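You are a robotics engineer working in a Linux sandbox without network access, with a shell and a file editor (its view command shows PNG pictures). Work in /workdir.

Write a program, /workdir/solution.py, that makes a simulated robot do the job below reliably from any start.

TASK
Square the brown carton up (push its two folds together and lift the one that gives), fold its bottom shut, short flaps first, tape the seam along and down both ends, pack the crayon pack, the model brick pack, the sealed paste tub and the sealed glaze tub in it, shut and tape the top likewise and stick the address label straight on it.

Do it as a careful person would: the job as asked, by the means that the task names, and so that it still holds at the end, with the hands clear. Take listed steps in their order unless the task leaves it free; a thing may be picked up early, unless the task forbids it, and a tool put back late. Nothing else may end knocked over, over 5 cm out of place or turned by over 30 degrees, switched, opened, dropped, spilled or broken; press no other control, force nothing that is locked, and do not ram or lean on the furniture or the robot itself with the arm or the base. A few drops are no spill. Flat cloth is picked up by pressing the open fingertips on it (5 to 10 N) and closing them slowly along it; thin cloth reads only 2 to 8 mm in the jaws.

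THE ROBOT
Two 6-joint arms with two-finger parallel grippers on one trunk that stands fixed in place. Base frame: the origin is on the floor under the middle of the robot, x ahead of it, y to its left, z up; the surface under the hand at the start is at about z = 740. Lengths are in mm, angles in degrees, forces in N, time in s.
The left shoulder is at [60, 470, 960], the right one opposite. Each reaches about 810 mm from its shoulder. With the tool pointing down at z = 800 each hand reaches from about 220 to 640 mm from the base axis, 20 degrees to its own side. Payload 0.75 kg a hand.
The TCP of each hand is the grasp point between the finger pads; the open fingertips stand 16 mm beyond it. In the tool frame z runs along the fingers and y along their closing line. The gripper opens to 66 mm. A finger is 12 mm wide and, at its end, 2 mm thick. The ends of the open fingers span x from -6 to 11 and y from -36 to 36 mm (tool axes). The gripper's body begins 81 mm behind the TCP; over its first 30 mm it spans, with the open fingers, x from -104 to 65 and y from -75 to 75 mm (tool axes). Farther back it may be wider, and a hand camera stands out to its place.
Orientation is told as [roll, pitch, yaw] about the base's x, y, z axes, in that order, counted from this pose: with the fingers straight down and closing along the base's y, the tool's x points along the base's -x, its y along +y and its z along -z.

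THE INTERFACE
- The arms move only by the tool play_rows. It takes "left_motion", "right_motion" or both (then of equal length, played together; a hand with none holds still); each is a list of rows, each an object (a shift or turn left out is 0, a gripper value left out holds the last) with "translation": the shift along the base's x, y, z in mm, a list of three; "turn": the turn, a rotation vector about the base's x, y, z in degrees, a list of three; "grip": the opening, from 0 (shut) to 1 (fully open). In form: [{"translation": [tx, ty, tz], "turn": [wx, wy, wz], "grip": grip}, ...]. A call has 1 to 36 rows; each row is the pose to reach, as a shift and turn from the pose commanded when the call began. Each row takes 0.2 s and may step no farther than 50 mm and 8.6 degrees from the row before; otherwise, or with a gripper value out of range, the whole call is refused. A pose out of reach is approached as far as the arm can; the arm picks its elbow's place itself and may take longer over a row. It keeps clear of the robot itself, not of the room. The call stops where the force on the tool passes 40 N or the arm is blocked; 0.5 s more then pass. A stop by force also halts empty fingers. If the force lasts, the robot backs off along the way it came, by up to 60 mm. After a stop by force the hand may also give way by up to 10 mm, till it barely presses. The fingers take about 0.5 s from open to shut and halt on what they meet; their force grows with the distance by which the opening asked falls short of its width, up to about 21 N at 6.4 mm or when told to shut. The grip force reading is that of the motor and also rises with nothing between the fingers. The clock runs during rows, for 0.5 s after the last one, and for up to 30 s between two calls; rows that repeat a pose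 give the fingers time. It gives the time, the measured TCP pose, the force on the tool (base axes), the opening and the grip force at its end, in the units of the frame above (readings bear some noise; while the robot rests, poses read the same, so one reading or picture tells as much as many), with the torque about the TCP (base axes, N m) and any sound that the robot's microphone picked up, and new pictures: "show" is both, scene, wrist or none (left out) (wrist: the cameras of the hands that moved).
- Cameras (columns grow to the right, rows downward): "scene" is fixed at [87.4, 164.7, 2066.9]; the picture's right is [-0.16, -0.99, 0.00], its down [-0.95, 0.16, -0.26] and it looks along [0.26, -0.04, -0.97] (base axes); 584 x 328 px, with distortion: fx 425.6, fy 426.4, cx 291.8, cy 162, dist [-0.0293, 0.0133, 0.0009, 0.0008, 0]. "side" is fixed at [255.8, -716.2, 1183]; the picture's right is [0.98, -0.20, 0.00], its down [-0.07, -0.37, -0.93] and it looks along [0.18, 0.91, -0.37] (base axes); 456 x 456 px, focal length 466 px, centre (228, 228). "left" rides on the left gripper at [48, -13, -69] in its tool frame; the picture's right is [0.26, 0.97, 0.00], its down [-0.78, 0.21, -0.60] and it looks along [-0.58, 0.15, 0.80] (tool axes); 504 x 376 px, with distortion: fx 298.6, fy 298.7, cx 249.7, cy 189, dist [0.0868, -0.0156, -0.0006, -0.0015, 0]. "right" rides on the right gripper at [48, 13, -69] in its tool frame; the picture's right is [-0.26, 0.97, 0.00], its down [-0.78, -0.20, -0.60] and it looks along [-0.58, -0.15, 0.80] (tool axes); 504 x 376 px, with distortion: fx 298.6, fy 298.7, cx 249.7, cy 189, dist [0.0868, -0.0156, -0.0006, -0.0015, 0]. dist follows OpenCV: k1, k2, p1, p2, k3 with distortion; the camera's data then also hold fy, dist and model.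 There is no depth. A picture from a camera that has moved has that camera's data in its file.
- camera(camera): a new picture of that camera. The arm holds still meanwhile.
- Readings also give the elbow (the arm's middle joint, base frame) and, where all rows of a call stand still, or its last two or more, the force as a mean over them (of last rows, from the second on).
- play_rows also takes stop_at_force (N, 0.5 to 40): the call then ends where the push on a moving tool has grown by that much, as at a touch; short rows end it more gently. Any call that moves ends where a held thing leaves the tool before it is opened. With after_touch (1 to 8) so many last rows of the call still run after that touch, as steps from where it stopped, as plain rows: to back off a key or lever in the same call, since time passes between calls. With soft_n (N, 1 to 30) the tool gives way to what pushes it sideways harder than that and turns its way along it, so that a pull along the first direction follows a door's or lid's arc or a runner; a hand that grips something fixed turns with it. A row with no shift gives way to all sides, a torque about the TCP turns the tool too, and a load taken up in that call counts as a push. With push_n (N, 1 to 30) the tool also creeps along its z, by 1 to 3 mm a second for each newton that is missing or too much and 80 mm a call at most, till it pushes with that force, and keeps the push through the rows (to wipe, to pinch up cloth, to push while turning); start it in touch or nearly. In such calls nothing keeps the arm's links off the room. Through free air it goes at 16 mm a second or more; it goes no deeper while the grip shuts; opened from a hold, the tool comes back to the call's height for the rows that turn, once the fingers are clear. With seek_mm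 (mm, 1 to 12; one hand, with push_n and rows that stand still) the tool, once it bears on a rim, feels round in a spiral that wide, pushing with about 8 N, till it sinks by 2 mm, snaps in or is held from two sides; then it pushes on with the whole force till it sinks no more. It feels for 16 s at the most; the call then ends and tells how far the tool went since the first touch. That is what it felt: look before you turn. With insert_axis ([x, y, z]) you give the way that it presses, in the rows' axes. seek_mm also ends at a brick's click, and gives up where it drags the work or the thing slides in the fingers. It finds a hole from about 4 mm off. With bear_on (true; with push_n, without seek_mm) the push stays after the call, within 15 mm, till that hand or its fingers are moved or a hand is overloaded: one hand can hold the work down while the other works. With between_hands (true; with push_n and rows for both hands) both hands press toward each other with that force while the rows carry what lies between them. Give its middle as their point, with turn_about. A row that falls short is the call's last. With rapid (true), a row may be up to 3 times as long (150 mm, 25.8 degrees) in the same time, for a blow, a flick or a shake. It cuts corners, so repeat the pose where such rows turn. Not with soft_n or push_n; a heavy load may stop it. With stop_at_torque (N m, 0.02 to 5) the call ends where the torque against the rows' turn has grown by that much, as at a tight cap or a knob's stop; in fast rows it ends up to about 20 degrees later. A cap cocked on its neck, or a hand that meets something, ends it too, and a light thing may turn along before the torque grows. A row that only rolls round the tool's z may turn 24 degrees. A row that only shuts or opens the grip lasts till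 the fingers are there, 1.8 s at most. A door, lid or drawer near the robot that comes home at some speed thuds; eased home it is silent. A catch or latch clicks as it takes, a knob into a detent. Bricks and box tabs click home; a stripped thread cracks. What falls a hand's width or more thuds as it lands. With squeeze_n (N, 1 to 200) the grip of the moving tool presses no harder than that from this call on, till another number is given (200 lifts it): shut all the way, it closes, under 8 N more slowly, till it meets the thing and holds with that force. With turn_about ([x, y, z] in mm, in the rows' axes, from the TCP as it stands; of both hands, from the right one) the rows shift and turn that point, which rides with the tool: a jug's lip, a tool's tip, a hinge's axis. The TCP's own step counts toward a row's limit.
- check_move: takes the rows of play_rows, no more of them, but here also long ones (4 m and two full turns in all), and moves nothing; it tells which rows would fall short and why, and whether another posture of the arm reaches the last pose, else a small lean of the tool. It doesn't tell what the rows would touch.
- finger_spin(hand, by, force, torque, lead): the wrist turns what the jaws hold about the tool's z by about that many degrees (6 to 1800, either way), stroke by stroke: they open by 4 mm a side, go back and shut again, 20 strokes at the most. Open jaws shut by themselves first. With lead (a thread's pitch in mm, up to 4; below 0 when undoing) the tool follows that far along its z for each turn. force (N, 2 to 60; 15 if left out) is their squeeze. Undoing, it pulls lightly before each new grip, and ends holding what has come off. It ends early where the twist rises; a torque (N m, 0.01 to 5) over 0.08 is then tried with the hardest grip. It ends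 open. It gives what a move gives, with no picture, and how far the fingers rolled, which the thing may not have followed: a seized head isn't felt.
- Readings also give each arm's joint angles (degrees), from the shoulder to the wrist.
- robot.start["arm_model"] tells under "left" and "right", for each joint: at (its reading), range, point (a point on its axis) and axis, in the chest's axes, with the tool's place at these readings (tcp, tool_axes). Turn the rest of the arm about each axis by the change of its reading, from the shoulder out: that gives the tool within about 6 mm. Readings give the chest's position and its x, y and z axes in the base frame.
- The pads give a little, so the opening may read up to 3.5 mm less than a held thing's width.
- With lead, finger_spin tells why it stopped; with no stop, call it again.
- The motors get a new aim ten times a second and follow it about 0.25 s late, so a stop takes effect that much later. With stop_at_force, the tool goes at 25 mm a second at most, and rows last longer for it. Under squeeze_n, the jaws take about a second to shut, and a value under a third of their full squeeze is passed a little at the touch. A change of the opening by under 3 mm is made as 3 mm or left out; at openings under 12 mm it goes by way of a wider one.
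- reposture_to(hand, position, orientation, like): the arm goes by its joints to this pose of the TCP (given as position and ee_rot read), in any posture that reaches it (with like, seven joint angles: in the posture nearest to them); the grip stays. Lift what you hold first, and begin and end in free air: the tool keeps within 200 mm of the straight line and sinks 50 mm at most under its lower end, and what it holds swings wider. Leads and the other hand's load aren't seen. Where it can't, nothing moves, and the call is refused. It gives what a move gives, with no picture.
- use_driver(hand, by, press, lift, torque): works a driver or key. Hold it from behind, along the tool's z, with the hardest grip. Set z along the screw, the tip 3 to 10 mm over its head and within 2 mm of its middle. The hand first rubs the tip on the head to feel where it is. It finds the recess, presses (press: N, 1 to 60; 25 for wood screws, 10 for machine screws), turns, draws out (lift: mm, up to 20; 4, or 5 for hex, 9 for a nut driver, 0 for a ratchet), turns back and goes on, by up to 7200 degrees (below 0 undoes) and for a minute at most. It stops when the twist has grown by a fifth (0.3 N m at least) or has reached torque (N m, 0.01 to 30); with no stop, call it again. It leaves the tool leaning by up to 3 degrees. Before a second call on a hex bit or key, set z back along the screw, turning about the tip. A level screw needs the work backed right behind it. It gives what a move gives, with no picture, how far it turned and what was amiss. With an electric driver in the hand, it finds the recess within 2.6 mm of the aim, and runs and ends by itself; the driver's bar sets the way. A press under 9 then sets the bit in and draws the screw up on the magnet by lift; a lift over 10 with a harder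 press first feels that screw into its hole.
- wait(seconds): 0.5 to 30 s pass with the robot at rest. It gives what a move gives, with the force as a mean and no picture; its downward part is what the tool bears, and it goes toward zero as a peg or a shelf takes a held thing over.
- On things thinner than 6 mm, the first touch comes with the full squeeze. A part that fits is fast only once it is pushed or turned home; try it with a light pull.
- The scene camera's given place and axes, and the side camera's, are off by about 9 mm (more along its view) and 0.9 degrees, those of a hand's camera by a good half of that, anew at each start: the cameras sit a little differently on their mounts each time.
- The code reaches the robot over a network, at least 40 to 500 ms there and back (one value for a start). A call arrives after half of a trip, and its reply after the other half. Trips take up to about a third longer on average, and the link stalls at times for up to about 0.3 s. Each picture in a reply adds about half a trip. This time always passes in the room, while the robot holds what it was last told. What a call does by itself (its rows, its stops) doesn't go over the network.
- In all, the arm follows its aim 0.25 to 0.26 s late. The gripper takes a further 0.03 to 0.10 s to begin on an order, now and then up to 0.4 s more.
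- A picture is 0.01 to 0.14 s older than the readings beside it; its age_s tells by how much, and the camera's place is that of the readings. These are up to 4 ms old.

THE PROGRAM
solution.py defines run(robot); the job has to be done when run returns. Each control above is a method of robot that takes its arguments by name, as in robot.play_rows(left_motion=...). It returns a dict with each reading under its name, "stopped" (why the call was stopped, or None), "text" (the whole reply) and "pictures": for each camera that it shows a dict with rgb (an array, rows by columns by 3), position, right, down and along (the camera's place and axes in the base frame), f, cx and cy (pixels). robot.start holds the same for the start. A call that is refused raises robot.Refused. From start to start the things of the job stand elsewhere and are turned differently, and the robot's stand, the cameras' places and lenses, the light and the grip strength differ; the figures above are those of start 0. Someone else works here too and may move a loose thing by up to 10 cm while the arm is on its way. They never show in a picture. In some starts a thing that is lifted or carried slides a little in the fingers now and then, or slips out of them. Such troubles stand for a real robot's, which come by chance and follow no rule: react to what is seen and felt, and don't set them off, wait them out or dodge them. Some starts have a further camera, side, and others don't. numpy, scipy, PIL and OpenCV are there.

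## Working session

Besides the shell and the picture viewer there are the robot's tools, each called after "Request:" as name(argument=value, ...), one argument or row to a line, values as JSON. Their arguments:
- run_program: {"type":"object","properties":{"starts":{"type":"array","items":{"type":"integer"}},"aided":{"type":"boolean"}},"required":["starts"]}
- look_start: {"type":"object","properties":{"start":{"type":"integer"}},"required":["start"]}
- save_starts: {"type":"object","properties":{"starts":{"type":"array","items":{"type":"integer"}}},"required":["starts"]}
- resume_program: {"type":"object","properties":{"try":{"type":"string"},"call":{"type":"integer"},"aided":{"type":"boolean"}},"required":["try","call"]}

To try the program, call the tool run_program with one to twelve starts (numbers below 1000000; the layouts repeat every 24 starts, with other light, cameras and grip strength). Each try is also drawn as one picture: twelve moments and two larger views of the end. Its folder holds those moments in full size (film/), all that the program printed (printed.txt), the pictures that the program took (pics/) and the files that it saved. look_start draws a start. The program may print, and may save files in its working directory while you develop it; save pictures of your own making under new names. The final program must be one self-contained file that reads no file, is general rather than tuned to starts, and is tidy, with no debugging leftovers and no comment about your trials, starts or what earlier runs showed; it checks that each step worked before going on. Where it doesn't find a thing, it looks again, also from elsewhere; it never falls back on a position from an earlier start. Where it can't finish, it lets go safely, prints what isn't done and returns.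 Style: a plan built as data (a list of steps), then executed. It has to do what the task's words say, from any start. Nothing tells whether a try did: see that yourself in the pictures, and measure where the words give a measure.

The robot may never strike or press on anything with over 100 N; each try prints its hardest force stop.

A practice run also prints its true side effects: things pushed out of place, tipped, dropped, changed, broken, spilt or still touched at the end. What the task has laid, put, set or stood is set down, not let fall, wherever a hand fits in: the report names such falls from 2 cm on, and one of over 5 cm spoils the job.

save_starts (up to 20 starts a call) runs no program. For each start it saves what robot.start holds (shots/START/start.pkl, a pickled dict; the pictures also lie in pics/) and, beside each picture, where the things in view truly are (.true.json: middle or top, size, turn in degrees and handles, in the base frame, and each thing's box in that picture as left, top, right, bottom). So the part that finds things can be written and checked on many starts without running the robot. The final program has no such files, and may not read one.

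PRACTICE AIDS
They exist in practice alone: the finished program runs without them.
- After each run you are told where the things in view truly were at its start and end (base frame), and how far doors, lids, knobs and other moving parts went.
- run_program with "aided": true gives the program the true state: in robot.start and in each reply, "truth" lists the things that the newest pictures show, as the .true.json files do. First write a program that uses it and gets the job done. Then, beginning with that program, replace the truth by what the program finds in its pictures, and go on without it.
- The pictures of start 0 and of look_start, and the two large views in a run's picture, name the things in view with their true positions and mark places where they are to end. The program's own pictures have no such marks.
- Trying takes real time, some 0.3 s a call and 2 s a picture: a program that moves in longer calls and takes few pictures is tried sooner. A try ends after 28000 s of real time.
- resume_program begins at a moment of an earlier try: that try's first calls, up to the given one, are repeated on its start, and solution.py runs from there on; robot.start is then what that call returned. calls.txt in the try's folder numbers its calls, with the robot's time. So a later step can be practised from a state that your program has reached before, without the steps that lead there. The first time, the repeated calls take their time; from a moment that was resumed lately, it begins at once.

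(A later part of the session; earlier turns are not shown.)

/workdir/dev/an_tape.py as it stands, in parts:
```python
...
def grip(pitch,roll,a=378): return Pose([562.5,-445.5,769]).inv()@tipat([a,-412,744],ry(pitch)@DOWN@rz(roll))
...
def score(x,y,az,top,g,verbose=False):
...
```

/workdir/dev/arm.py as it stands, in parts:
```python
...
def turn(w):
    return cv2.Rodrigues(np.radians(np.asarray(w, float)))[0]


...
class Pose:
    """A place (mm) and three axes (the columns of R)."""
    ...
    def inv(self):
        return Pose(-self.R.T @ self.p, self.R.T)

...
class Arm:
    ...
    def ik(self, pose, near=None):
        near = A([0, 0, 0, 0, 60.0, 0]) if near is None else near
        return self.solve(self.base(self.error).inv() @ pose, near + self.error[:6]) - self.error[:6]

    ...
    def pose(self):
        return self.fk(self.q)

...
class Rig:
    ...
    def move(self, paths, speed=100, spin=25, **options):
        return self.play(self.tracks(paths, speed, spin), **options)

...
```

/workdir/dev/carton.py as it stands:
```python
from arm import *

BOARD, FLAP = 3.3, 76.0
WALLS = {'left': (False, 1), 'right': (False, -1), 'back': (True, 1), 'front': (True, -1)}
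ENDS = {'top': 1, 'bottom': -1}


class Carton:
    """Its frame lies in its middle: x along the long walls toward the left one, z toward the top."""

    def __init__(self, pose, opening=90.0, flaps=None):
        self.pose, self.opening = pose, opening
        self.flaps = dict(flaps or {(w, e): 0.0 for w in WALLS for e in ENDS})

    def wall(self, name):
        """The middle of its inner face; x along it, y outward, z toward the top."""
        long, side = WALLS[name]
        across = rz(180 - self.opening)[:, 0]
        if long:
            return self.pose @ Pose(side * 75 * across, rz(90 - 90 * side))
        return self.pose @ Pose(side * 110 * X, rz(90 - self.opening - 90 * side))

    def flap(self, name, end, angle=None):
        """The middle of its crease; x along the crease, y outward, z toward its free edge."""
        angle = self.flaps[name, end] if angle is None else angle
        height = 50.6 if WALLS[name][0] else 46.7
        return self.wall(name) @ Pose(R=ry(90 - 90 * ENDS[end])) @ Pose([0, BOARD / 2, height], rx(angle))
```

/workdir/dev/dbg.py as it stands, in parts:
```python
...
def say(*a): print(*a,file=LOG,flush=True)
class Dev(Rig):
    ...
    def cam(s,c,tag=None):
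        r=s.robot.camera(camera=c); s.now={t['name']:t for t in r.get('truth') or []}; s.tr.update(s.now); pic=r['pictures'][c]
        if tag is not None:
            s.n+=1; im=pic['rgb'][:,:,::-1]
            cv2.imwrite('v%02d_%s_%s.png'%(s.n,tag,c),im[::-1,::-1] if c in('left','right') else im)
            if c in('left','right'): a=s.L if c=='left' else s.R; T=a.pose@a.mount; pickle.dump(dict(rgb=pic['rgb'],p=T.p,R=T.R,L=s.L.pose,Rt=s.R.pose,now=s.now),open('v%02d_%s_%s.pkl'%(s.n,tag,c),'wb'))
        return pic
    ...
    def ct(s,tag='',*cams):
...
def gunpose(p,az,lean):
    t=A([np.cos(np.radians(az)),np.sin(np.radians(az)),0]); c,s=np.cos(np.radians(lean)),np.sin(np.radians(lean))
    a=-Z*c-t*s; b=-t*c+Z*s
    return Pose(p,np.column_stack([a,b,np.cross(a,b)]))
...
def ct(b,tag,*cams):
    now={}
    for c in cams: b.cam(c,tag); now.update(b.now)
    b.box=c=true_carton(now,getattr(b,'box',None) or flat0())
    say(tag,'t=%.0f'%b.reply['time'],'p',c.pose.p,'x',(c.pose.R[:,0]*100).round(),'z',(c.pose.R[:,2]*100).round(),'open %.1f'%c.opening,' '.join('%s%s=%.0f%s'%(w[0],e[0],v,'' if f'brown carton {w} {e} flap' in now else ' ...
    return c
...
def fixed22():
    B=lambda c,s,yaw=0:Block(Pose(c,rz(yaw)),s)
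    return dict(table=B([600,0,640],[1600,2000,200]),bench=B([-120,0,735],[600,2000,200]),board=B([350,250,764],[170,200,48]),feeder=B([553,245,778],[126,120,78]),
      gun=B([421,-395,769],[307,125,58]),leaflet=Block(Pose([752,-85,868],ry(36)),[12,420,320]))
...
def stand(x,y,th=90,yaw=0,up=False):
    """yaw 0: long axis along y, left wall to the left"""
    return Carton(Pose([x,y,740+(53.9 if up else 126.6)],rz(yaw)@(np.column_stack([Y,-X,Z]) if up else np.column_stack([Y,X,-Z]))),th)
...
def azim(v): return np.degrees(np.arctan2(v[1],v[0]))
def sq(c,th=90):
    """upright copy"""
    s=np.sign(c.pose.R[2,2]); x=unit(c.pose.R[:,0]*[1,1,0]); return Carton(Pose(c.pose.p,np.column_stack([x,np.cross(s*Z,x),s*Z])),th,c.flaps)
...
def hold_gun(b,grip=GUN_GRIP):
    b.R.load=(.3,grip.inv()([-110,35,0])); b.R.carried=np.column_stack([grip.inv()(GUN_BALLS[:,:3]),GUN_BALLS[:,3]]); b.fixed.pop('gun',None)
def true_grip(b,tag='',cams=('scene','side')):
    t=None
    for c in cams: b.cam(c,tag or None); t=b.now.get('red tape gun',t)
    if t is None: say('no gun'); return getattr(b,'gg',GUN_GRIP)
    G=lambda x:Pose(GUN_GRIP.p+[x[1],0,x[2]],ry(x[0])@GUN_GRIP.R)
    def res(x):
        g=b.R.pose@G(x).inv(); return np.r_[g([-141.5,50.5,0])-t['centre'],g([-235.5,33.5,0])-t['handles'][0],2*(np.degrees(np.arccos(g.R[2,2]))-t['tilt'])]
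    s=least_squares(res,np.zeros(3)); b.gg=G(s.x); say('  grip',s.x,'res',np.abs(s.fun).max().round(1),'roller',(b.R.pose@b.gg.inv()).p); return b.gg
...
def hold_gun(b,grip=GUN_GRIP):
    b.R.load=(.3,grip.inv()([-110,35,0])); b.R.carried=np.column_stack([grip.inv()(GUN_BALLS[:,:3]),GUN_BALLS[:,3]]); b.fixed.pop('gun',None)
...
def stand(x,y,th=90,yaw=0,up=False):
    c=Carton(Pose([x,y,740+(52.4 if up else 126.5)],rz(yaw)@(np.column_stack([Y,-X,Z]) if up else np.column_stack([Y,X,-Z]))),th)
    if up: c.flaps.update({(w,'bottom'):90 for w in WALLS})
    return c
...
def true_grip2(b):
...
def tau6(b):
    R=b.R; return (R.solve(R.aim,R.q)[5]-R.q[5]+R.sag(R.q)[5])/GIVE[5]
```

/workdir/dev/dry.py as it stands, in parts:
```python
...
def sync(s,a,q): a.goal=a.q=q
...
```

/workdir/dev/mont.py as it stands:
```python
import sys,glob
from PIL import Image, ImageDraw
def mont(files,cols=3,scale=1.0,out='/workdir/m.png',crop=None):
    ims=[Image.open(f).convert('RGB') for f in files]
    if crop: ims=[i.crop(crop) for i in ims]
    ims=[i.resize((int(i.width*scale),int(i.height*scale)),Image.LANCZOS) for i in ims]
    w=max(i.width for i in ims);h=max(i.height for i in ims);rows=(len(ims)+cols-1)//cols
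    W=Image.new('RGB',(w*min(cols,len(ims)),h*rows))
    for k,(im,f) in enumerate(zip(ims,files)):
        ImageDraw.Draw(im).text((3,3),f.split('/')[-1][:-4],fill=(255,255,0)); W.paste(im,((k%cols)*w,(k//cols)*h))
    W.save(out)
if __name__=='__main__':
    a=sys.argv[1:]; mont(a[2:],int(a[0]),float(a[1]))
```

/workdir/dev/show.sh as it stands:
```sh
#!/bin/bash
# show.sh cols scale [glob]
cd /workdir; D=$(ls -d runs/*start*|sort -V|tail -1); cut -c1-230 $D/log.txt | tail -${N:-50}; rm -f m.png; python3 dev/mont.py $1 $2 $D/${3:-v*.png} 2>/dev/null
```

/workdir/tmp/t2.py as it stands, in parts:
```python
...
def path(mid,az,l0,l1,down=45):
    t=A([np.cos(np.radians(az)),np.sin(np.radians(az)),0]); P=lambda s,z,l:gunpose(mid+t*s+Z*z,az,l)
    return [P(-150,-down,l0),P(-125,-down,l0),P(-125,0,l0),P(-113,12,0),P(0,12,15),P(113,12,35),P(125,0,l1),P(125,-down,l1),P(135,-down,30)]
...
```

```bash
cd /workdir; cat dev/arm.py; cat dev/world.py
```

```text
import numpy as np, cv2
from scipy.optimize import least_squares
from scipy.spatial.transform import Rotation

A = np.array
X, Y, Z = np.eye(3)
DOWN = np.diag([-1.0, 1.0, -1.0])
TABLE = 740.0


def unit(v):
    v = np.asarray(v, float)
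    return v / np.linalg.norm(v)


def rx(a):
    c, s = np.cos(np.radians(a)), np.sin(np.radians(a))
    return A([[1.0, 0, 0], [0, c, -s], [0, s, c]])


def ry(a):
    c, s = np.cos(np.radians(a)), np.sin(np.radians(a))
    return A([[c, 0, s], [0, 1.0, 0], [-s, 0, c]])


def rz(a):
    c, s = np.cos(np.radians(a)), np.sin(np.radians(a))
    return A([[c, -s, 0], [s, c, 0], [0, 0, 1.0]])


def turn(w):
    return cv2.Rodrigues(np.radians(np.asarray(w, float)))[0]


def turn_of(R):
    return np.degrees(Rotation.from_matrix(R).as_rotvec())


def wrap(a, period=360.0):
    return (a + period / 2) % period - period / 2


class Pose:
    """A place (mm) and three axes (the columns of R)."""

    def __init__(self, p=(0, 0, 0), R=None):
        self.p = np.asarray(p, float)
        self.R = np.eye(3) if R is None else R

    def __matmul__(self, other):
        return Pose(self.p + self.R @ other.p, self.R @ other.R)

    def __call__(self, points):
        return self.p + np.asarray(points, float) @ self.R.T

    def __add__(self, shift):
        return Pose(self.p + np.asarray(shift, float), self.R)

    def inv(self):
        return Pose(-self.R.T @ self.p, self.R.T)

    def toward(self, other, share):
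        return Pose(self.p + (other.p - self.p) * share, turn(turn_of(other.R @ self.R.T) * share) @ self.R)

    def apart(self, other):
        return np.linalg.norm(other.p - self.p), np.linalg.norm(turn_of(other.R @ self.R.T))


def axes(z, y):
    """Tool axes with the fingers along z and the closing line as near to y as may be."""
    z = unit(z)
    y = unit(np.asarray(y, float) - z * (z @ y))
    return np.column_stack([np.cross(y, z), y, z])


class Unreachable(Exception):
    pass


LIMITS = A([[-175, 175], [-104, 70], [8, 178], [-175, 175], [-105, 126], [-175, 175]], float)
UPPER, FORE, HAND = np.hypot(60, 300), 300.0, 199.7
GIVE = A([.69, .16, .15, .7, .5, 6.0])
FRICTION, LOAD_FRICTION = A([.1, .2, .33, .22, .22, 0]), A([0, .6, 0, 0, 0, 0])


class Arm:
    def __init__(self, name):
        self.name = name
        self.side = 1.0 if name == 'right' else -1.0
        self.shoulder = A([60, -470 * self.side, 960.0])
        self.error = np.zeros(11)
        self.mount_error = np.zeros(6)
        self.q = self.goal = self.aim = None
        self.trim = np.zeros(6)
        self.gap = 66.0
        self.load = None
        self.force, self.point = np.zeros(3), A([2.8, 0, 16])
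        self.carried = np.zeros((0, 4))

    def chain(self, q):
        g = self.side
        upper = rz(g * q[0]) @ ry(q[1])
        fore = upper @ ry(q[2])
        elbow = self.shoulder + upper @ A([60, 0, 300.0])
        wrist = elbow + fore[:, 2] * FORE
        rolled = fore @ rz(g * q[3])
        R = rolled @ ry(q[4]) @ rz(g * q[5])
        joints = [g * Z, upper[:, 1], upper[:, 1], g * fore[:, 2], rolled[:, 1], g * R[:, 2]]
        return Pose(wrist + R[:, 2] * HAND, R), elbow, wrist, joints

    def solve(self, pose, near):
        w = pose.p - pose.R[:, 2] * HAND - self.shoulder
        d = np.linalg.norm(w)
        if not 60 < d < UPPER + FORE - .01:
            raise Unreachable(self.name)
        swing = np.degrees(np.arctan2(w[1], w[0]))
        lean = np.degrees(np.arctan2(np.hypot(w[0], w[1]), w[2]))
        lift = lean - np.degrees(np.arccos((UPPER ** 2 + d * d - FORE ** 2) / (2 * UPPER * d)) + np.arctan2(60, 300))
        fore = lean + np.degrees(np.arccos((FORE ** 2 + d * d - UPPER ** 2) / (2 * FORE * d)))
        M = (rz(swing) @ ry(fore)).T @ pose.R
        bend = np.degrees(np.arccos(np.clip(M[2, 2], -1, 1)))
        roll, spin = np.degrees(np.arctan2([M[1, 2], M[2, 1]], [M[0, 2], -M[2, 0]])) * self.side
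        both = [A([swing * self.side, lift, fore - lift, wrap(roll + k), s * bend, wrap(spin + k)])
                for s, k in ((1, 0), (-1, 180))]
        return min(both, key=lambda q: np.abs(q - near)[3:].sum())

    def base(self, error):
        R = turn([error[9], error[10], 0])
        return Pose(self.shoulder - R @ self.shoulder + error[6:9], R)

    def fk(self, q, error=None):
        error = self.error if error is None else error
        return self.base(error) @ self.chain(q + error[:6])[0]

    def ik(self, pose, near=None):
        near = A([0, 0, 0, 0, 60.0, 0]) if near is None else near
        return self.solve(self.base(self.error).inv() @ pose, near + self.error[:6]) - self.error[:6]

    def sag(self, q, force=np.zeros(3)):
        """How far the joints give under the arm's weight, its load and a force that it exerts."""
        tool, elbow, wrist, joints = self.chain(q)
        loads = [(-7.8 * Z, self.shoulder * .35 + elbow * .65, 1), (-7.4 * Z, elbow * .45 + wrist * .55, 2),
                 (-6.9 * Z, tool([-15, 0, -130]), 5), (-force, tool(self.point), 5)]
        if self.load:
            loads.append((-9.81 * self.load[0] * Z, tool(self.load[1]), 5))
        pivots = A([self.shoulder, self.shoulder, elbow, wrist, wrist, wrist])
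        torque = sum((np.cross(at - pivots, f) * joints).sum(1) * (np.arange(6) <= last) for f, at, last in loads)
        return GIVE * torque / 1000

    def motor_aim(self, q, force, drift=0.0):
        """What to command so that the joints get to q, drifting that way (-1 to 1) against their friction."""
        sag = self.sag(q, force)
        return self.chain(q - sag + (FRICTION + LOAD_FRICTION * np.abs(sag)) * drift + self.trim)[0]

    @property
    def pose(self):
        return self.fk(self.q)

    @property
    def target(self):
        return self.fk(self.goal)


def room(q):
    return np.minimum(q - LIMITS[:, 0], LIMITS[:, 1] - q).min()


class Rig:
    def __init__(self, robot):
        self.robot = robot
        self.L, self.R = Arm('left'), Arm('right')
        self.arms = (self.L, self.R)
        self.stopped = None
        self.read(robot.start)
        for arm in self.arms:
            arm.goal = arm.q
            arm.aim = arm.chain(arm.q - arm.sag(arm.q))[0]

    def read(self, reply):
        self.reply = reply
        for arm in self.arms:
            q = np.delete(A(reply[arm.name + '_joint angles'], float), 2)
            R = Rotation.from_euler('xyz', reply[arm.name + '_ee_rot'], degrees=True).as_matrix() @ DOWN
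            try:
                fine = arm.solve(Pose(reply[arm.name + '_position'], R), q)
            except Unreachable:
                fine = q
            arm.q = fine if np.abs(fine - q).max() < .4 else q
            arm.gap = reply[arm.name + '_finger_gap']

    def sync(self, arm, q):
        """Command a pose outright, so that the shifts which follow start from a known one."""
        arm.goal, arm.trim = q, np.zeros(6)
        arm.aim = arm.motor_aim(q, arm.force)
        angles = Rotation.from_matrix(arm.aim.R @ DOWN).as_euler('xyz', degrees=True)
        self.read(self.robot.reposture_to(hand=arm.name, position=arm.aim.p.tolist(), orientation=angles.tolist(), like=np.insert(q, 2, 0).tolist()))

    def play(self, tracks, grips=None, hold=0, forces=None, persist=4, **options):
        """tracks: each arm's joint angles, row by row; forces: what each is to exert by the end, or stage by stage."""
        count = max(len(t) for t in tracks.values())
        rows = {}
        for arm, track in tracks.items():
            track = list(track) + [track[-1]] * (count + hold - len(track))
            given = np.vstack([arm.force, (forces or {}).get(arm, arm.force)])
            at = np.arange(1, len(track) + 1) / count * (len(given) - 1)
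            ramp = np.column_stack([np.interp(at, range(len(given)), f) for f in given.T])
            rows[arm], drift = [(arm.goal, arm.force, arm.aim)], np.zeros(6)
            for q, force in zip(track, ramp):
                drift = np.clip(drift + (q - rows[arm][-1][0]) / .06, -1, 1)
                rows[arm].append((q, force, arm.motor_aim(q, force, drift)))
        for i in range(count + hold, 0, -1):
            parts = int(max(max(A(r[i - 1][2].apart(r[i][2])) / [48, 8.3]) for r in rows.values())) + 1
            for r in rows.values():
                (q0, _, aim0), (q, force, aim) = r[i - 1:i + 1]
                r[i:i] = [(q0 + (q - q0) * k / parts, force, aim0.toward(aim, k / parts)) for k in range(1, parts)]
        self.sounds = ''
        done, count = 1, len(rows[arm])
        while done < count:
            end = min(count, done + 34)
            for arm in rows:
                end = next((i for i in range(done + 1, end) if arm.aim.apart(rows[arm][i][2])[1] > 165), end)
            call = {}
            for arm in rows:
                arm.goal, arm.force, last = rows[arm][end - 1]
                aims = [row[2] for row in rows[arm][done:end]] + [last, arm.motor_aim(arm.goal, arm.force)]
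                grip = {'grip': float(np.clip(grips[arm] / 66, 0, 1))} if grips and arm in grips else {}
                call[arm.name + '_motion'] = [dict(translation=(aim.p - arm.aim.p).tolist(), turn=turn_of(aim.R @ arm.aim.R.T).tolist(), **grip) for aim in aims]
                arm.aim = aims[-1]
            self.read(self.robot.play_rows(**call, **options))
            self.stopped = self.reply['stopped']
            self.sounds += ''.join(line for line in self.reply['text'].splitlines() if line.startswith('heard'))
            if self.stopped:
                self.note('STOP', self.stopped)
                if 'left the tool' in self.stopped and persist:
                    done = min(done + int(self.stopped.split()[3]) - 1, count - 1)
                    for arm in self.arms:
                        if arm in rows:
                            arm.goal, arm.force, _ = rows[arm][done - 1]
                        self.sync(arm, arm.goal)
                    persist -= 1
                    continue
                for arm in self.arms if 'measured one' in self.stopped else rows:
                    arm.force = np.zeros(3)
                    self.sync(arm, arm.q)
                return False
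            done = end
        return True

    def note(self, *words):
        print(*words)

    def tracks(self, paths, speed, spin):
        paths = {arm: list(p) if isinstance(p, (list, tuple)) else [p] for arm, p in paths.items()}
        legs = max(len(p) for p in paths.values())
        paths = {arm: [arm.target] + p + [p[-1]] * (legs - len(p)) for arm, p in paths.items()}
        tracks = {arm: [arm.goal] for arm in paths}
        for i in range(legs):
            n = max(max(d / speed, a / spin) for d, a in (p[i].apart(p[i + 1]) for p in paths.values()))
            n = max(1, int(np.ceil(n * 5)))
            for arm, p in paths.items():
                for k in range(1, n + 1):
                    q = arm.ik(p[i].toward(p[i + 1], k / n), tracks[arm][-1])
                    if room(q) < 0 or np.abs(q - tracks[arm][-1]).max() > 40:
                        raise Unreachable(f'{arm.name} {q.round()}')
                    tracks[arm].append(q)
        return {arm: t[1:] for arm, t in tracks.items()}

    def move(self, paths, speed=100, spin=25, **options):
        return self.play(self.tracks(paths, speed, spin), **options)

    def swing(self, goals, **options):
        """Straight in joint space."""
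        n = 1
        for arm, q in goals.items():
            poses = [arm.fk(arm.goal + (q - arm.goal) * u) for u in np.linspace(0, 1, 11)]
            n = max(n, max(max(d / 30, a / 6) for d, a in (a.apart(b) for a, b in zip(poses, poses[1:]))) * 10)
        n = int(np.ceil(n))
        return self.play({arm: [arm.goal + (q - arm.goal) * k / n for k in range(1, n + 1)] for arm, q in goals.items()}, **options)

    def settle(self, *arms, tries=3, within=1.0):
        for _ in range(tries):
            off = [arm for arm in arms if any(A(arm.pose.apart(arm.target)) > [within, .4])]
            if not off:
                break
            for arm in off:
                arm.trim = arm.trim + np.clip(arm.goal - arm.q, -3, 3)
            self.play({arm: [arm.goal] for arm in off}, hold=1)

    def grip(self, gaps, hold=3, **options):
        return self.play({arm: [arm.goal] for arm in gaps}, grips=gaps, hold=hold, **options)
from carton import *

FINGER = A([(14.5, -.5, 6, 1.6, 1.5), (11, -1.2, 6.3, 2.6, 2.3), (6, -2.3, 6.6, 4, 3.2), (0, -3.5, 7, 5.5, 4.2), (-9, -5.3, 7.5, 7.8, 5.5),
            (-20, -7.5, 8.3, 10.5, 7), (-33, -8, 9, 13, 10), (-49, -9, 9, 15, 13), (-67, -10, 10, 16, 15)])
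BODY = A([(0, y, -96, 17) for y in range(-60, 61, 20)] + [(50, y, -82, 18) for y in (-8, 8)]
         + [(35, 0, -108, 22), (-45, 0, -112, 27), (-82, 0, -112, 28), (0, 0, -125, 36), (0, 0, -160, 36), (0, 0, -200, 42)], float)


def finger_balls(gap):
    return A([(x, side * (gap / 2 + y), z, r) for z, *xs, y, r in FINGER for x in xs for side in (-1, 1)])


def balls(arm, q, gap, fingers=True):
    """The arm, its hand and what that holds, as balls: middles and radii."""
    tool, elbow, wrist, _ = arm.chain(q + arm.error[:6])
    hand = np.vstack([BODY] + [finger_balls(gap)] * fingers + [arm.carried] * fingers)
    links = [elbow + (end - elbow) * k for end, ks in ((wrist, (0, .17, .34, .5, .67, .84)), (arm.shoulder, (.2, .4, .6, .8))) for k in ks]
    return arm.base(arm.error)(np.vstack([tool(hand[:, :3]), links])), np.r_[hand[:, 3], [36] * len(links)]


class Block:
    def __init__(self, pose, size):
        self.pose, self.size = pose, A(size, float)


def blocks_of(carton):
    found = {}
    for name, (long, _) in WALLS.items():
        found[name] = Block(carton.wall(name) @ Pose([0, BOARD / 2, 0]), [226.6 if long else 156.6, BOARD, 101.2 if long else 93.4])
        for end in ENDS:
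            found[name, end] = Block(carton.flap(name, end) @ Pose([0, 0, FLAP / 2]), [213.2 if long else 143.2, BOARD, FLAP])
    return found


class Space:
    """What one arm has to keep clear of."""

    def __init__(self, arm, blocks, other=None, gap=None):
        self.arm, self.gap = arm, arm.gap if gap is None else gap
        self.names = list(blocks) + ['other arm']
        self.middles = A([b.pose.p for b in blocks.values()])
        self.axes = A([b.pose.R for b in blocks.values()])
        self.halves = A([b.size / 2 for b in blocks.values()])
        self.other = other

    def distances(self, q, fingers=True):
        points, radii = balls(self.arm, q, self.gap, fingers)
        over = np.abs((points - self.middles[:, None]) @ self.axes) - self.halves[:, None]
        found = (np.linalg.norm(np.maximum(over, 0), axis=2) + np.minimum(over.max(2), 0) - radii).min(1)
        if self.other is None:
            return found
        return np.r_[found, (np.linalg.norm(points[:, None] - self.other[0], axis=2) - self.other[1] - radii[:, None]).min()]

    def clearance(self, q, fingers=True):
        return self.distances(q, fingers).min()

    def free(self, a, b, need):
        """Whether the straight way in joint space keeps the clearance that need asks for."""
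        reach = np.abs(b - a) @ [12, 12, 9, 4, 4.5, 2]
        done = 0.0
        while done < 1:
            q = a + (b - a) * done
            spare = self.clearance(q) - need(q)
            if spare < 0:
                return False
            done += max(spare, 6) / max(reach, 1)
        return True

    def route(self, start, goal, margin=25):
        """Joint angles to pass through, found by growing a tree from either end."""
        weight = A([3, 3, 2, .7, 1, .5])
        ends = [(q, self.clearance(q) - 1.5, self.arm.fk(q).p) for q in (start, goal)]

        def need(q):
            p = self.arm.fk(q).p
            return min([margin] + [c + .12 * np.linalg.norm(p - at) for _, c, at in ends])

        if self.free(start, goal, need):
            return [goal]
        chance = np.random.default_rng(0)
        trees = [[(start, None)], [(goal, None)]]
        for i in range(1500):
            aim = np.clip(start + (goal - start) * chance.random() + chance.normal(size=6) * (15 + i / 8) * A([.6, .6, .6, 1, 1, 1]), *(LIMITS + [4, -4]).T)
            tips = []
            for tree in trees:
                near = min(tree, key=lambda node: np.linalg.norm((node[0] - aim) * weight))
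                for share in (1, .4, .15):
                    q = near[0] + (aim - near[0]) * share
                    if self.free(near[0], q, need):
                        tree.append((q, near))
                        tips += [tree[-1]] * (share == 1)
                        break
            if len(tips) == 2:
                way = branch(tips[0])[::-1] + branch(tips[1])[1:]
                short = [0]
                while short[-1] < len(way) - 1:
                    short.append(next(k for k in range(len(way) - 1, short[-1], -1) if k == short[-1] + 1 or self.free(way[short[-1]], way[k], need)))
                return [way[k] for k in short[1:]]
        raise Unreachable(f'no free way for the {self.arm.name} arm')


def branch(node):
    return [node[0]] + branch(node[1]) if node else []
```

```bash
cd /workdir; sed -n 895,912p runs/062_start22/calls.txt | cut -c1-100; grep -n "def tau6" -A8 dev/dbg.py; grep -n "def true_grip" -A14 dev/dbg.py | head -50; grep -n "def gunpose" -A4 dev/dbg.py; cat dev/dry.py; grep -n "class Dev" -A75 dev/dbg.py
```

```text
895 1415.5 s camera
896 1419.2 s play_rows
897 1419.2 s camera
898 1423.3 s play_rows
899 1423.4 s camera
900 1426.0 s play_rows
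901 1426.1 s camera
902 1428.0 s play_rows
903 1428.1 s camera
904 1431.3 s play_rows
905 1431.4 s camera
906 1434.6 s play_rows
907 1434.7 s camera
908 1437.0 s play_rows
909 1437.1 s camera
910 1439.1 s play_rows
911 1439.2 s camera
912 1441.3 s play_rows
435:def tau6(b):
436-    R=b.R; return (R.solve(R.aim,R.q)[5]-R.q[5]+R.sag(R.q)[5])/GIVE[5]
189:def true_grip(b,tag='',cams=('scene','side')):
190-    t=None
191-    for c in cams: b.cam(c,tag or None); t=b.now.get('red tape gun',t)
192-    if t is None: say('no gun'); return getattr(b,'gg',GUN_GRIP)
193-    G=lambda x:Pose(GUN_GRIP.p+[x[1],0,x[2]],ry(x[0])@GUN_GRIP.R)
194-    def res(x):
195-        g=b.R.pose@G(x).inv(); return np.r_[g([-141.5,50.5,0])-t['centre'],g([-235.5,33.5,0])-t['handles'][0],2*(np.degrees(np.arccos(g.R[2,2]))-t['tilt'])]
196-    s=least_squares(res,np.zeros(3)); b.gg=G(s.x); say('  grip',s.x,'res',np.abs(s.fun).max().round(1),'roller',(b.R.pose@b.gg.inv()).p); return b.gg
197-def others(b):
198-    for n,t in b.now.items():
199-        if not any(k in n for k in('brown carton','pack','tub','feeder','board','gun','leaflet')): say('   +',t)
200-def taus(b,a):
201-    tool,el,wr,J=a.chain(a.q); piv=[a.shoulder,a.shoulder,el,wr,wr,wr]
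202-    F=A(b.reply[a.name+'_contact_force']); T=A(b.reply[a.name+'_ft_torque'])
203-    tau=A([j@(T+np.cross(tool.p-p,F)/1000) for j,p in zip(J,piv)]); d=a.q-a.solve(a.aim,a.q)
--
424:def true_grip2(b):
425-    t=None
426-    for c in('side','scene'):
427-        b.cam(c); t=b.now.get('red tape gun')
428-        if t: break
429-    if t is None: return b.gg,b.gx
430-    piv=Pose([-184.5,33.5,0])
431-    G=lambda x:piv@Pose(R=rz(x[3]))@piv.inv()@Pose(GUN_GRIP.p+[x[1],0,x[2]],ry(x[0])@GUN_GRIP.R)
432-    def res(x):
433-        g=b.R.pose@G(x).inv(); return np.r_[g([-141.5,50.5,0])-t['centre'],g([-235.5,33.5,0])-t['handles'][0],2*(np.degrees(np.arccos(g.R[2,2]))-t['tilt'])]
434-    s=least_squares(res,np.zeros(4)); b.gg=G(s.x); b.gx=s.x; return b.gg,s.x
435-def tau6(b):
436-    R=b.R; return (R.solve(R.aim,R.q)[5]-R.q[5]+R.sag(R.q)[5])/GIVE[5]
40:def gunpose(p,az,lean):
41-    t=A([np.cos(np.radians(az)),np.sin(np.radians(az)),0]); c,s=np.cos(np.radians(lean)),np.sin(np.radians(lean))
42-    a=-Z*c-t*s; b=-t*c+Z*s
43-    return Pose(p,np.column_stack([a,b,np.cross(a,b)]))
44-from carton import *
"""python3 dev/dry.py : runs solution.py with ideal arms, no physics"""
import sys,os; os.chdir('/workdir/tmp'); sys.path[:0]=['/workdir/dev','/workdir']
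import dbg; from dbg import *
dbg.LOG=sys.stdout
def play(s,tracks,grips=None,**k):
    for a,t in tracks.items(): a.goal=a.q=t[-1]
    for a,g in (grips or {}).items(): a.gap=g
    return True
def sync(s,a,q): a.goal=a.q=q
Dev.sounds=""
dbg.taus=lambda *a:None; dbg.true_grip=lambda *a,**k:GUN_GRIP; dbg.others=lambda b:None
Dev.play=play; Dev.sync=sync; Dev.cam=lambda *a,**k:None; Dev.rep=lambda *a:None
def ct(b,tag,*c):
    print('-',tag); b.box=getattr(b,'expect',None) or b.box; return b.box
Dev.ct=ct
F=Fake()
if len(sys.argv)>1:
    for n,q in zip(('left','right'),eval(sys.argv[1])):
        a=Arm(n); P=a.chain(A(q,float))[0]; F.start[n+'_joint angles']=list(np.insert(A(q,float),2,0)); F.start[n+'_position']=P.p; F.start[n+'_ee_rot']=Rotation.from_matrix(P.R@DOWN).as_euler('xyz',degrees=True)
F; F.wait=lambda **k:None
import solution; solution.run(F)
6:class Dev(Rig):
7-    def __init__(s,robot,start=22):
8-        s.tr={}; super().__init__(robot); c=pickle.load(open('/workdir/dev/cal2223.pkl','rb')); s.n=0
9-        for a in s.arms: a.error,a.mount=c[start,a.name]
10-    def read(s,r):
11-        super().read(r); s.now={t['name']:t for t in r.get('truth') or []}; s.tr.update(s.now)
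12-    def cam(s,c,tag=None):
13-        r=s.robot.camera(camera=c); s.now={t['name']:t for t in r.get('truth') or []}; s.tr.update(s.now); pic=r['pictures'][c]
14-        if tag is not None:
15-            s.n+=1; im=pic['rgb'][:,:,::-1]
16-            cv2.imwrite('v%02d_%s_%s.png'%(s.n,tag,c),im[::-1,::-1] if c in('left','right') else im)
17-            if c in('left','right'): a=s.L if c=='left' else s.R; T=a.pose@a.mount; pickle.dump(dict(rgb=pic['rgb'],p=T.p,R=T.R,L=s.L.pose,Rt=s.R.pose,now=s.now),open('v%02d_%s_%s.pkl'%(s.n,tag,c),'wb'))
18-        return pic
19-    def rep(s,*arms):
20-        for a in arms or s.arms: say('   ',a.name[0],a.pose.p,'err',a.pose.p-a.target.p,'dq',a.q-a.goal,'F',s.reply[a.name+'_contact_force'],'gap',a.gap)
21-    def ct(s,tag='',*cams):
22-        now={}
23-        for c in cams: s.cam(c,tag); now.update(s.now)
24-        if not cams: now=s.now
25-        o=[]
26-        for n,t in sorted(now.items()):
27-            if 'brown carton' in n:
28-                n=n[13:]
29-                if 'now' in t: o.append(''.join(w[0] for w in n.replace('back','kack').split())+'=%d'%t['now'])
30-                else: o.append('%s%s y%s t%s'%(n[:2],[int(v) for v in t.get('centre',t.get('top'))],t.get('yaw'),t.get('tilt','')))
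31-            if 'gun' in n: o.append('gun%s y%s t%s'%(t['centre'],t['yaw'],t['tilt']))
32-        say(tag,'t=%.0f'%s.reply['time'],' '.join(o))
33-    def go(s,paths,**k):
34-        s.swing({a:a.ik(p) for a,p in paths.items()},**k)
35-def tilt(az,t,roll=0): return rz(az)@ry(-t)@DOWN@rz(roll)
36-def tipat(p,Rm,x=2.8,y=0): return Pose(A(p,float)-Rm@A([x,y,16]),Rm)
37-def lookpose(arm,eye,at,up):
38-    al=unit(A(at,float)-eye); dn=A(up,float); dn=unit(dn-al*(al@dn)); Rc=np.column_stack([np.cross(dn,al),dn,al])
39-    return Pose(eye,Rc)@arm.mount.inv()
40-def gunpose(p,az,lean):
41-    t=A([np.cos(np.radians(az)),np.sin(np.radians(az)),0]); c,s=np.cos(np.radians(lean)),np.sin(np.radians(lean))
42-    a=-Z*c-t*s; b=-t*c+Z*s
43-    return Pose(p,np.column_stack([a,b,np.cross(a,b)]))
44-from carton import *
45-def true_carton(now,prev):
46-    """least squares of the carton model on the truth of the newest pictures"""
47-    c=Carton(prev.pose,prev.opening,prev.flaps); obs=[]
48-    for n,t in now.items():
49-        w=n.split()[2:]
50-        if not n.startswith('brown carton') or 'now' not in t: continue
51-        if w[1]=='wall':
52-            c.opening=180-t['now'] if w[0]=='back' else t['now']; obs.append((w[0],None,t))
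53-        else: c.flaps[w[0],w[1]]=t['now']; obs.append((w[0],w[1],t))
54-    if len(obs)<2: return c
55-    def res(x):
56-        c.pose=Pose(prev.pose.p+x[:3],turn(x[3:])@prev.pose.R); r=[]
57-        for w,e,t in obs:
58-            if e: F=c.flap(w,e); r+=[F([0,0,38])-t['centre'],F.p-t['pivot'],np.cross(F.R[:,0],t['axis'])*80]
59-            else: F=c.wall(w); r+=[F([0,1.65,0])-t['centre'],np.cross(F.R[:,2],t['axis'])*80]
60-        return np.concatenate(r)
61-    s=least_squares(res,np.zeros(6)); c.rms=np.sqrt((res(s.x)**2).mean()); return c
62-def flat0(): return Carton(Pose([395,-85,745.9],np.column_stack([Y,Z,X])),2.0)
63-def ct(b,tag,*cams):
64-    now={}
65-    for c in cams: b.cam(c,tag); now.update(b.now)
66-    b.box=c=true_carton(now,getattr(b,'box',None) or flat0())
67-    say(tag,'t=%.0f'%b.reply['time'],'p',c.pose.p,'x',(c.pose.R[:,0]*100).round(),'z',(c.pose.R[:,2]*100).round(),'open %.1f'%c.opening,' '.join('%s%s=%.0f%s'%(w[0],e[0],v,'' if f'brown carton {w} {e} flap' in now else '?') for (w,e),v in c.flaps.items()),'rms %.1f'%getattr(c,'rms',-1))
68-    return c
69-Dev.ct=ct
70-def spat(p,az,t,roll=90,gap=66):
71-    """the lower finger's tip at p"""
72-    Rm=tilt(az,t,roll); s=-np.sign(Rm[2,1]); return tipat(p,Rm,2.8,s*(gap/2+2.8))
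73-def crack(b,dx=70):
74-    L,R=b.arms
75-    RD=tilt(45,10)
76-    b.sync(R,R.ik(tipat([395,-85,800],RD,7.7))); b.move({R:tipat([395,-85,746],RD,7.7)},speed=40)
77-    b.move({R:tipat([395+dx,-92,746],RD,7.7)},speed=40); b.move({R:R.target+[0,0,100]}); c=b.ct('drag','side','scene')
78-    pin=c.flap('front','bottom')([0,0,76]); u=c.pose.R[:,2]; v=c.pose.R[:,0]; pin=pin-v*25; pin[2]=0
79-    B=c.wall('front').p-v*110-u*100
80-    PL=lambda s,z,t=38:spat(pin+u*s+Z*z,-10,t,90,0)
81-    def PR(th,s,under=3.3,du=0):
```

```bash
cd /workdir; cat > solution.py <<'E'
import sys; sys.path.insert(0,'/workdir/dev')
from dbg import *
def run(robot):
    b=Dev(robot); b.box=stand(416,-127,90,24,True); b.fixed=fixed22(); L,R=b.arms; b.box.flaps.update({('back','top'):90,('front','top'):90,('left','top'):90,('right','top'):90})
    hold_gun(b); c=sq(b.ct('start','side')); az=azim(c.pose.R[:,0]); t=c.pose.R[:,0]; n=np.cross(t,Z); mid=c.pose.p+Z*52.3
    g=true_grip(b); R.point=g.inv().p; P=lambda s,z,l:gunpose(mid+t*s+Z*z,az,l)@g; W=125.3; b.gx=np.zeros(4)
    R.force=-Z*9; b.sync(R,R.ik(P(108,12,34),R.q))
    def st(tag):
        s=b.sounds; gg,x=true_grip2(b) if hasattr(robot,'camera') else (g,0); p=(R.pose@g.inv()).p-mid; G=R.pose@gg.inv(); k=G.p-mid
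        say(tag,'s %.0f n %.0f z %.1f | %.0f %.1f lean %.0f'%(p@t,p@n,p[2],k@t,k[2],np.degrees(np.arctan2(-G.R[:,0]@t,-G.R[2,0]))),'pry %.0f gap %.1f tau %.2f'%(b.gx[3],R.gap,tau6(b) if hasattr(robot,'camera') else 0),s.replace('heard: ',' ')); return s
    st('a'); b.move({R:P(112,14,25)},speed=20,forces={R:0*Z}); st('b')
    b.move({R:P(135,20,10)},speed=20); st('c'); b.move({R:P(155,12,0)},speed=20); st('d')
    for z in range(4,-70,-8):
        b.move({R:P(155,z,0)},speed=20)
        if 'snap' in st('z%d'%z): break
        if z in(-12,-36): b.cam('left','z%d'%z)
    b.cam('left','end'); b.move({R:P(175,30,0)},speed=30); st('up'); b.cam('left','up')
E
python3 dev/dry.py "[[38,59,52,66,65,-101],[50,30,80,80,90,100]]" | tail -3
```

```text
z-60 s 155 n 0 z -60.0 | 155 -60.0 lean -0 pry 0 gap 66.0 tau 0.00 
z-68 s 155 n -0 z -68.0 | 155 -68.0 lean -0 pry 0 gap 66.0 tau 0.00 
up s 175 n -0 z 30.0 | 175 30.0 lean -0 pry 0 gap 66.0 tau 0.00 
```

Request:
resume_program(
  try="062_start22",
  call=903,
  aided=true,
)

```text
start 22: the program crashed; ended at 1430 s after 4 calls; force stops 0; side effects: carton front top is still touched; tape gun is still touched; picture: runs/065_start22/film.png
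truly, at the start (base frame, mm): crayon pack middle [305.0, 290.0, 758.0], turned -90.0 degrees; brown carton inside top [350.0, -10.0, 818.0], turned -90.0 degrees; model brick pack middle [395.0, 200.0, 765.0], turned -90.0 degrees; sealed paste tub middle [395.0, 310.0, 768.0], turned -90.0 degrees; sealed glaze tub middle [305.0, 182.0, 767.0], turned -90.0 degrees; address label middle [529.0, 245.0, 815.0], turned -90.0 degrees; label feeder middle [555.0, 245.0, 777.0], turned -90.0 degrees; brown carton left bottom flap middle [310.0, 25.0, 748.0], turned to 0.0 degrees (shut 90.0, open 0.0); brown carton front bottom flap middle [306.0, -10.0, 742.0], turned to 0.0 degrees (shut 90.0, open 0.0); brown carton left wall middle [395.0, 25.0, 748.0], turned to 2.0 degrees (shut 90.0, open 0.0); order parts board middle [350.0, 250.0, 744.0], turned -90.0 degrees; brown carton back wall middle [395.0, -160.0, 751.0], turned to 178.0 degrees (shut 90.0, open 0.0); brown carton back bottom flap middle [306.0, -160.0, 751.0], turned to 0.0 degrees (shut 90.0, open 0.0); brown carton left top flap middle [480.0, 25.0, 748.0], turned to 0.0 degrees (shut 90.0, open 0.0); brown carton front top flap middle [484.0, -10.0, 742.0], turned to 0.0 degrees (shut 90.0, open 0.0); brown carton right bottom flap middle [310.0, -195.0, 744.0], turned to -0.0 degrees (shut 90.0, open 0.0)
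truly, at the end (base frame, mm): brown carton middle [488.0, -99.0, 792.0], turned -67.0 degrees; crayon pack middle [305.0, 288.0, 758.0], turned -91.0 degrees; address label middle [529.0, 245.0, 815.0], turned -90.0 degrees; red tape gun middle [347.0, 15.0, 989.0], turned -71.0 degrees; brown carton left top flap middle [386.0, -60.0, 839.0], turned to 90.8 degrees (shut 90.0, open 0.0); brown carton front top flap middle [453.0, -114.0, 843.0], turned to 90.4 degrees (shut 90.0, open 0.0); brown carton left wall middle [372.0, -24.0, 792.0], turned to 92.4 degrees (shut 90.0, open 0.0); brown carton back top flap middle [380.0, -139.0, 843.0], turned to 90.2 degrees (shut 90.0, open 0.0); brown carton front bottom flap middle [453.0, -115.0, 742.0], turned to 90.0 degrees (shut 90.0, open 0.0); brown carton right top flap middle [447.0, -194.0, 837.0], turned to 93.5 degrees (shut 90.0, open 0.0); brown carton back wall middle [344.0, -154.0, 792.0], turned to 87.6 degrees (shut 90.0, open 0.0); brown carton right wall middle [460.0, -230.0, 792.0], turned to 92.4 degrees (shut 90.0, open 0.0); carton leaflet middle [755.0, -85.0, 873.0], turned -90.0 degrees; label feeder middle [555.0, 245.0, 777.0], turned -90.0 degrees; order parts board middle [350.0, 250.0, 744.0], turned -90.0 degrees
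truly, parts that move: brown carton left bottom flap turns from 90 (shut) to 0 (open) degrees: 0 at the start, 0 to 0 on the way, 0 at the end; brown carton front bottom flap turns from 90 (shut) to 0 (open) degrees: 0 at the start, 0 to 90 on the way, 90 at the end; brown carton left wall turns from 90 (shut) to 0 (open) degrees: 2 at the start, 2 to 92.4 on the way, 92.4 at the end; brown carton back wall turns from 90 (shut) to 0 (open) degrees: 178 at the start, 87.6 to 178 on the way, 87.6 at the end; brown carton back bottom flap turns from 90 (shut) to 0 (open) degrees: 0 at the start, 0 to 0 on the way, 0 at the end; brown carton left top flap turns from 90 (shut) to 0 (open) degrees: 0 at the start, 0 to 90.9 on the way, 90.8 at the end; brown carton front top flap turns from 90 (shut) to 0 (open) degrees: 0 at the start, 0 to 90.4 on the way, 90.4 at the end; brown carton right bottom flap turns from 90 (shut) to 0 (open) degrees: -0 at the start, -0 to -0 on the way, -0 at the end
Traceback (most recent call last):
  File "solution.py", line 11, in run
    st('a'); b.move({R:P(112,14,25)},speed=20,forces={R:0*Z}); st('b')
    ~~^^^^^
  File "solution.py", line 9, in st
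    s=b.sounds; gg,x=true_grip2(b) if hasattr(robot,'camera') else (g,0); p=(R.pose@g.inv()).p-mid; G=R.pose@gg.inv(); k=G.p-mid
      ^^^^^^^^
AttributeError: 'Dev' object has no attribute 'sounds'
```

```bash
cd /workdir; dev/show.sh 3 0.8
```

```text
start t=1428 p [ 416.1 -126.7  792.4] x [-40.  92.  -0.] z [ -0.   0. 100.] open 92.4 lt=91 lb=90? rt=94 rb=90? bt=90 bb=90? ft=90 fb=90 rms 0.3
  grip [1.8 3.5 0.5] res 0.8 roller [349.5 -14.4 841.4]
```

```bash
cd /workdir; sed -i "s/        self.stopped = None/        self.stopped, self.sounds = None, ''/" dev/arm.py; grep -n "self.stopped, self.sounds" dev/arm.py
```

```text
173:        self.stopped, self.sounds = None, ''
```

Request:
resume_program(
  try="062_start22",
  call=901,
  aided=true,
)

```text
start 22: the program ran to its end; ended at 1449 s after 28 calls; force stops 0; side effects: carton front top is still touched; tape gun is still touched; picture: runs/066_start22/film.png
truly, at the start (base frame, mm): crayon pack middle [305.0, 290.0, 758.0], turned -90.0 degrees; brown carton inside top [350.0, -10.0, 818.0], turned -90.0 degrees; model brick pack middle [395.0, 200.0, 765.0], turned -90.0 degrees; sealed paste tub middle [395.0, 310.0, 768.0], turned -90.0 degrees; sealed glaze tub middle [305.0, 182.0, 767.0], turned -90.0 degrees; address label middle [529.0, 245.0, 815.0], turned -90.0 degrees; label feeder middle [555.0, 245.0, 777.0], turned -90.0 degrees; brown carton left bottom flap middle [310.0, 25.0, 748.0], turned to 0.0 degrees (shut 90.0, open 0.0); brown carton front bottom flap middle [306.0, -10.0, 742.0], turned to 0.0 degrees (shut 90.0, open 0.0); brown carton left wall middle [395.0, 25.0, 748.0], turned to 2.0 degrees (shut 90.0, open 0.0); order parts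 board middle [350.0, 250.0, 744.0], turned -90.0 degrees; brown carton back wall middle [395.0, -160.0, 751.0], turned to 178.0 degrees (shut 90.0, open 0.0); brown carton back bottom flap middle [306.0, -160.0, 751.0], turned to 0.0 degrees (shut 90.0, open 0.0); brown carton left top flap middle [480.0, 25.0, 748.0], turned to 0.0 degrees (shut 90.0, open 0.0); brown carton front top flap middle [484.0, -10.0, 742.0], turned to 0.0 degrees (shut 90.0, open 0.0); brown carton right bottom flap middle [310.0, -195.0, 744.0], turned to -0.0 degrees (shut 90.0, open 0.0)
truly, at the end (base frame, mm): brown carton middle [488.0, -99.0, 792.0], turned -67.0 degrees; crayon pack middle [305.0, 288.0, 758.0], turned -91.0 degrees; address label middle [529.0, 245.0, 815.0], turned -90.0 degrees; brown carton left top flap middle [386.0, -60.0, 839.0], turned to 90.7 degrees (shut 90.0, open 0.0); red tape gun middle [366.0, -12.0, 1010.0], turned -178.0 degrees; brown carton front top flap middle [453.0, -114.0, 843.0], turned to 90.4 degrees (shut 90.0, open 0.0); brown carton left wall middle [372.0, -24.0, 792.0], turned to 92.4 degrees (shut 90.0, open 0.0); brown carton back top flap middle [380.0, -139.0, 843.0], turned to 90.0 degrees (shut 90.0, open 0.0); brown carton front bottom flap middle [453.0, -115.0, 742.0], turned to 90.0 degrees (shut 90.0, open 0.0); brown carton right top flap middle [447.0, -194.0, 837.0], turned to 93.5 degrees (shut 90.0, open 0.0); brown carton back wall middle [344.0, -154.0, 792.0], turned to 87.6 degrees (shut 90.0, open 0.0); brown carton right wall middle [460.0, -230.0, 792.0], turned to 92.4 degrees (shut 90.0, open 0.0); carton leaflet middle [755.0, -85.0, 873.0], turned -90.0 degrees; label feeder middle [555.0, 245.0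, 777.0], turned -90.0 degrees; order parts board middle [350.0, 250.0, 744.0], turned -90.0 degrees
truly, parts that move: brown carton left bottom flap turns from 90 (shut) to 0 (open) degrees: 0 at the start, 0 to 0 on the way, 0 at the end; brown carton front bottom flap turns from 90 (shut) to 0 (open) degrees: 0 at the start, 0 to 90 on the way, 90 at the end; brown carton left wall turns from 90 (shut) to 0 (open) degrees: 2 at the start, 2 to 92.4 on the way, 92.4 at the end; brown carton back wall turns from 90 (shut) to 0 (open) degrees: 178 at the start, 87.6 to 178 on the way, 87.6 at the end; brown carton back bottom flap turns from 90 (shut) to 0 (open) degrees: 0 at the start, 0 to 0 on the way, 0 at the end; brown carton left top flap turns from 90 (shut) to 0 (open) degrees: 0 at the start, 0 to 90.9 on the way, 90.7 at the end; brown carton front top flap turns from 90 (shut) to 0 (open) degrees: 0 at the start, 0 to 90.4 on the way, 90.4 at the end; brown carton right bottom flap turns from 90 (shut) to 0 (open) degrees: -0 at the start, -0 to -0 on the way, -0 at the end
```

```bash
cd /workdir; dev/show.sh 3 0.8
```

```text
start t=1426 p [ 416.1 -126.7  792.4] x [-40.  92.  -0.] z [ -0.   0. 100.] open 92.4 lt=91 lb=90? rt=94 rb=90? bt=90 bb=90? ft=90 fb=90 rms 0.3
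  grip [1.5 3.9 0.7] res 1.0 roller [364.8 -27.3 855. ]
a s 125 n -6 z 2.4 | 122 2.6 lean 30 pry -1 gap 21.9 tau -0.19 
b s 116 n -1 z 10.9 | 113 10.7 lean 25 pry -1 gap 21.9 tau -0.12 
c s 138 n -2 z 15.9 | 138 15.5 lean 9 pry 0 gap 21.9 tau -0.11 
d s 157 n -1 z 8.9 | 156 7.8 lean 0 pry -0 gap 21.9 tau -0.11 
z4 s 156 n -1 z 1.5 | 153 0.4 lean 1 pry -1 gap 21.9 tau -0.06 
z-4 s 156 n -2 z -6.9 | 154 -8.0 lean 0 pry -1 gap 21.9 tau -0.03 
z-12 s 156 n -2 z -14.4 | 155 -15.1 lean -0 pry -0 gap 21.9 tau -0.04 
z-20 s 155 n -2 z -23.2 | 152 -24.2 lean 1 pry -1 gap 21.9 tau -0.07 
z-28 s 156 n -2 z -30.9 | 153 -32.2 lean 1 pry -1 gap 21.9 tau -0.07 
z-36 s 159 n -1 z -36.3 | 158 -36.8 lean -1 pry -0 gap 21.9 tau -0.17  snap
up s 177 n -1 z 25.0 | 175 23.9 lean -0 pry -0 gap 21.9 tau -0.15 
```

```bash
cd /workdir
cat > dev/an_tape2.py <<'E'
import sys,itertools; sys.path.insert(0,'/workdir/dev')
from an_tape import *
import an_tape
def mk(lean,steer,depth):
    def rpath(mid,az,g):
        t=rz(az)[:,0]
        def P(s,z,l,st=0):
            G=gunpose(mid+t*s+Z*z,az,l); return Pose(G.p,turn(t*st)@G.R)@g
        return [P(-150,-50,-45),P(-125,-50,-48),P(-125,0,-60),P(-113,12,-10),P(-50,12,0),P(0,12,5),P(60,12,20),P(108,12,40),P(125,0,lean,steer),P(125,-30,lean,steer),P(125,-depth,lean,steer),P(130,-depth,30),P(150,-45,35)]
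    return rpath
if __name__=='__main__':
  g=grip(0,180)
  for lean,steer in eval(sys.argv[1]):
    an_tape.rpath=mk(lean,steer,55)
    for az in(90,97,105,112,120):
        res=[]
        for x in(410,440,470,500):
            for y in(-180,-150,-120):
                a=score(x,y,az,844.7,g); b=a and score(x,y,az,918.7,g)
                if b: res.append((min(a[0],b[0]),x,y,a,b))
        for r in sorted(res,key=lambda r:-r[0])[:2]:
            print(lean,steer,az,r[1:3],'%.0f'%r[0],*['| room %.0f J3 %.0f J5 %.0f %.0f %s %s %s'%k[1:] for k in r[3:]],flush=True)
E
(timeout 560 python3 dev/an_tape2.py "[(76,0)]" > tmp/a1.txt 2>&1 & timeout 560 python3 dev/an_tape2.py "[(76,7)]" > tmp/a2.txt 2>&1; wait); cat tmp/a1.txt tmp/a2.txt
```

```text
76 7 105 (410, -180) -18 | room 9 J3 63 J5 50 13 bench 124 [-17, 60, 58, 50, -95, 0, 45] | room 18 J3 63 J5 31 73 bench 124 [-13, 60, 58, 68, -105, 180, 40]
76 7 105 (440, -180) -21 | room 8 J3 60 J5 49 14 bench 124 [-18, 60, 58, 60, -95, 0, 40] | room 17 J3 61 J5 31 88 bench 124 [-20, 60, 58, 60, -95, 180, 38]
76 7 112 (410, -180) 13 | room 16 J3 77 J5 48 13 bench 124 [13, 60, 58, 68, -105, 180, 47] | room 25 J3 77 J5 30 51 bench 124 [13, 60, 58, 68, -105, 180, 47]
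76 7 112 (410, -150) 13 | room 11 J3 66 J5 48 13 bench 124 [13, 60, 58, 68, -105, 180, 57] | room 20 J3 66 J5 31 51 bench 124 [19, 60, 58, 68, -115, 180, 37]
76 7 120 (440, -150) 23 | room 17 J3 80 J5 44 13 bench 124 [30, 60, 58, 68, -105, 180, 51] | room 27 J3 81 J5 29 49 bench 124 [30, 60, 58, 68, -105, 180, 51]
76 7 120 (440, -120) 23 | room 13 J3 70 J5 44 13 bench 124 [39, 60, 58, 50, -115, 180, 36] | room 22 J3 70 J5 29 49 bench 124 [41, 60, 58, 68, -115, 180, 40]
```

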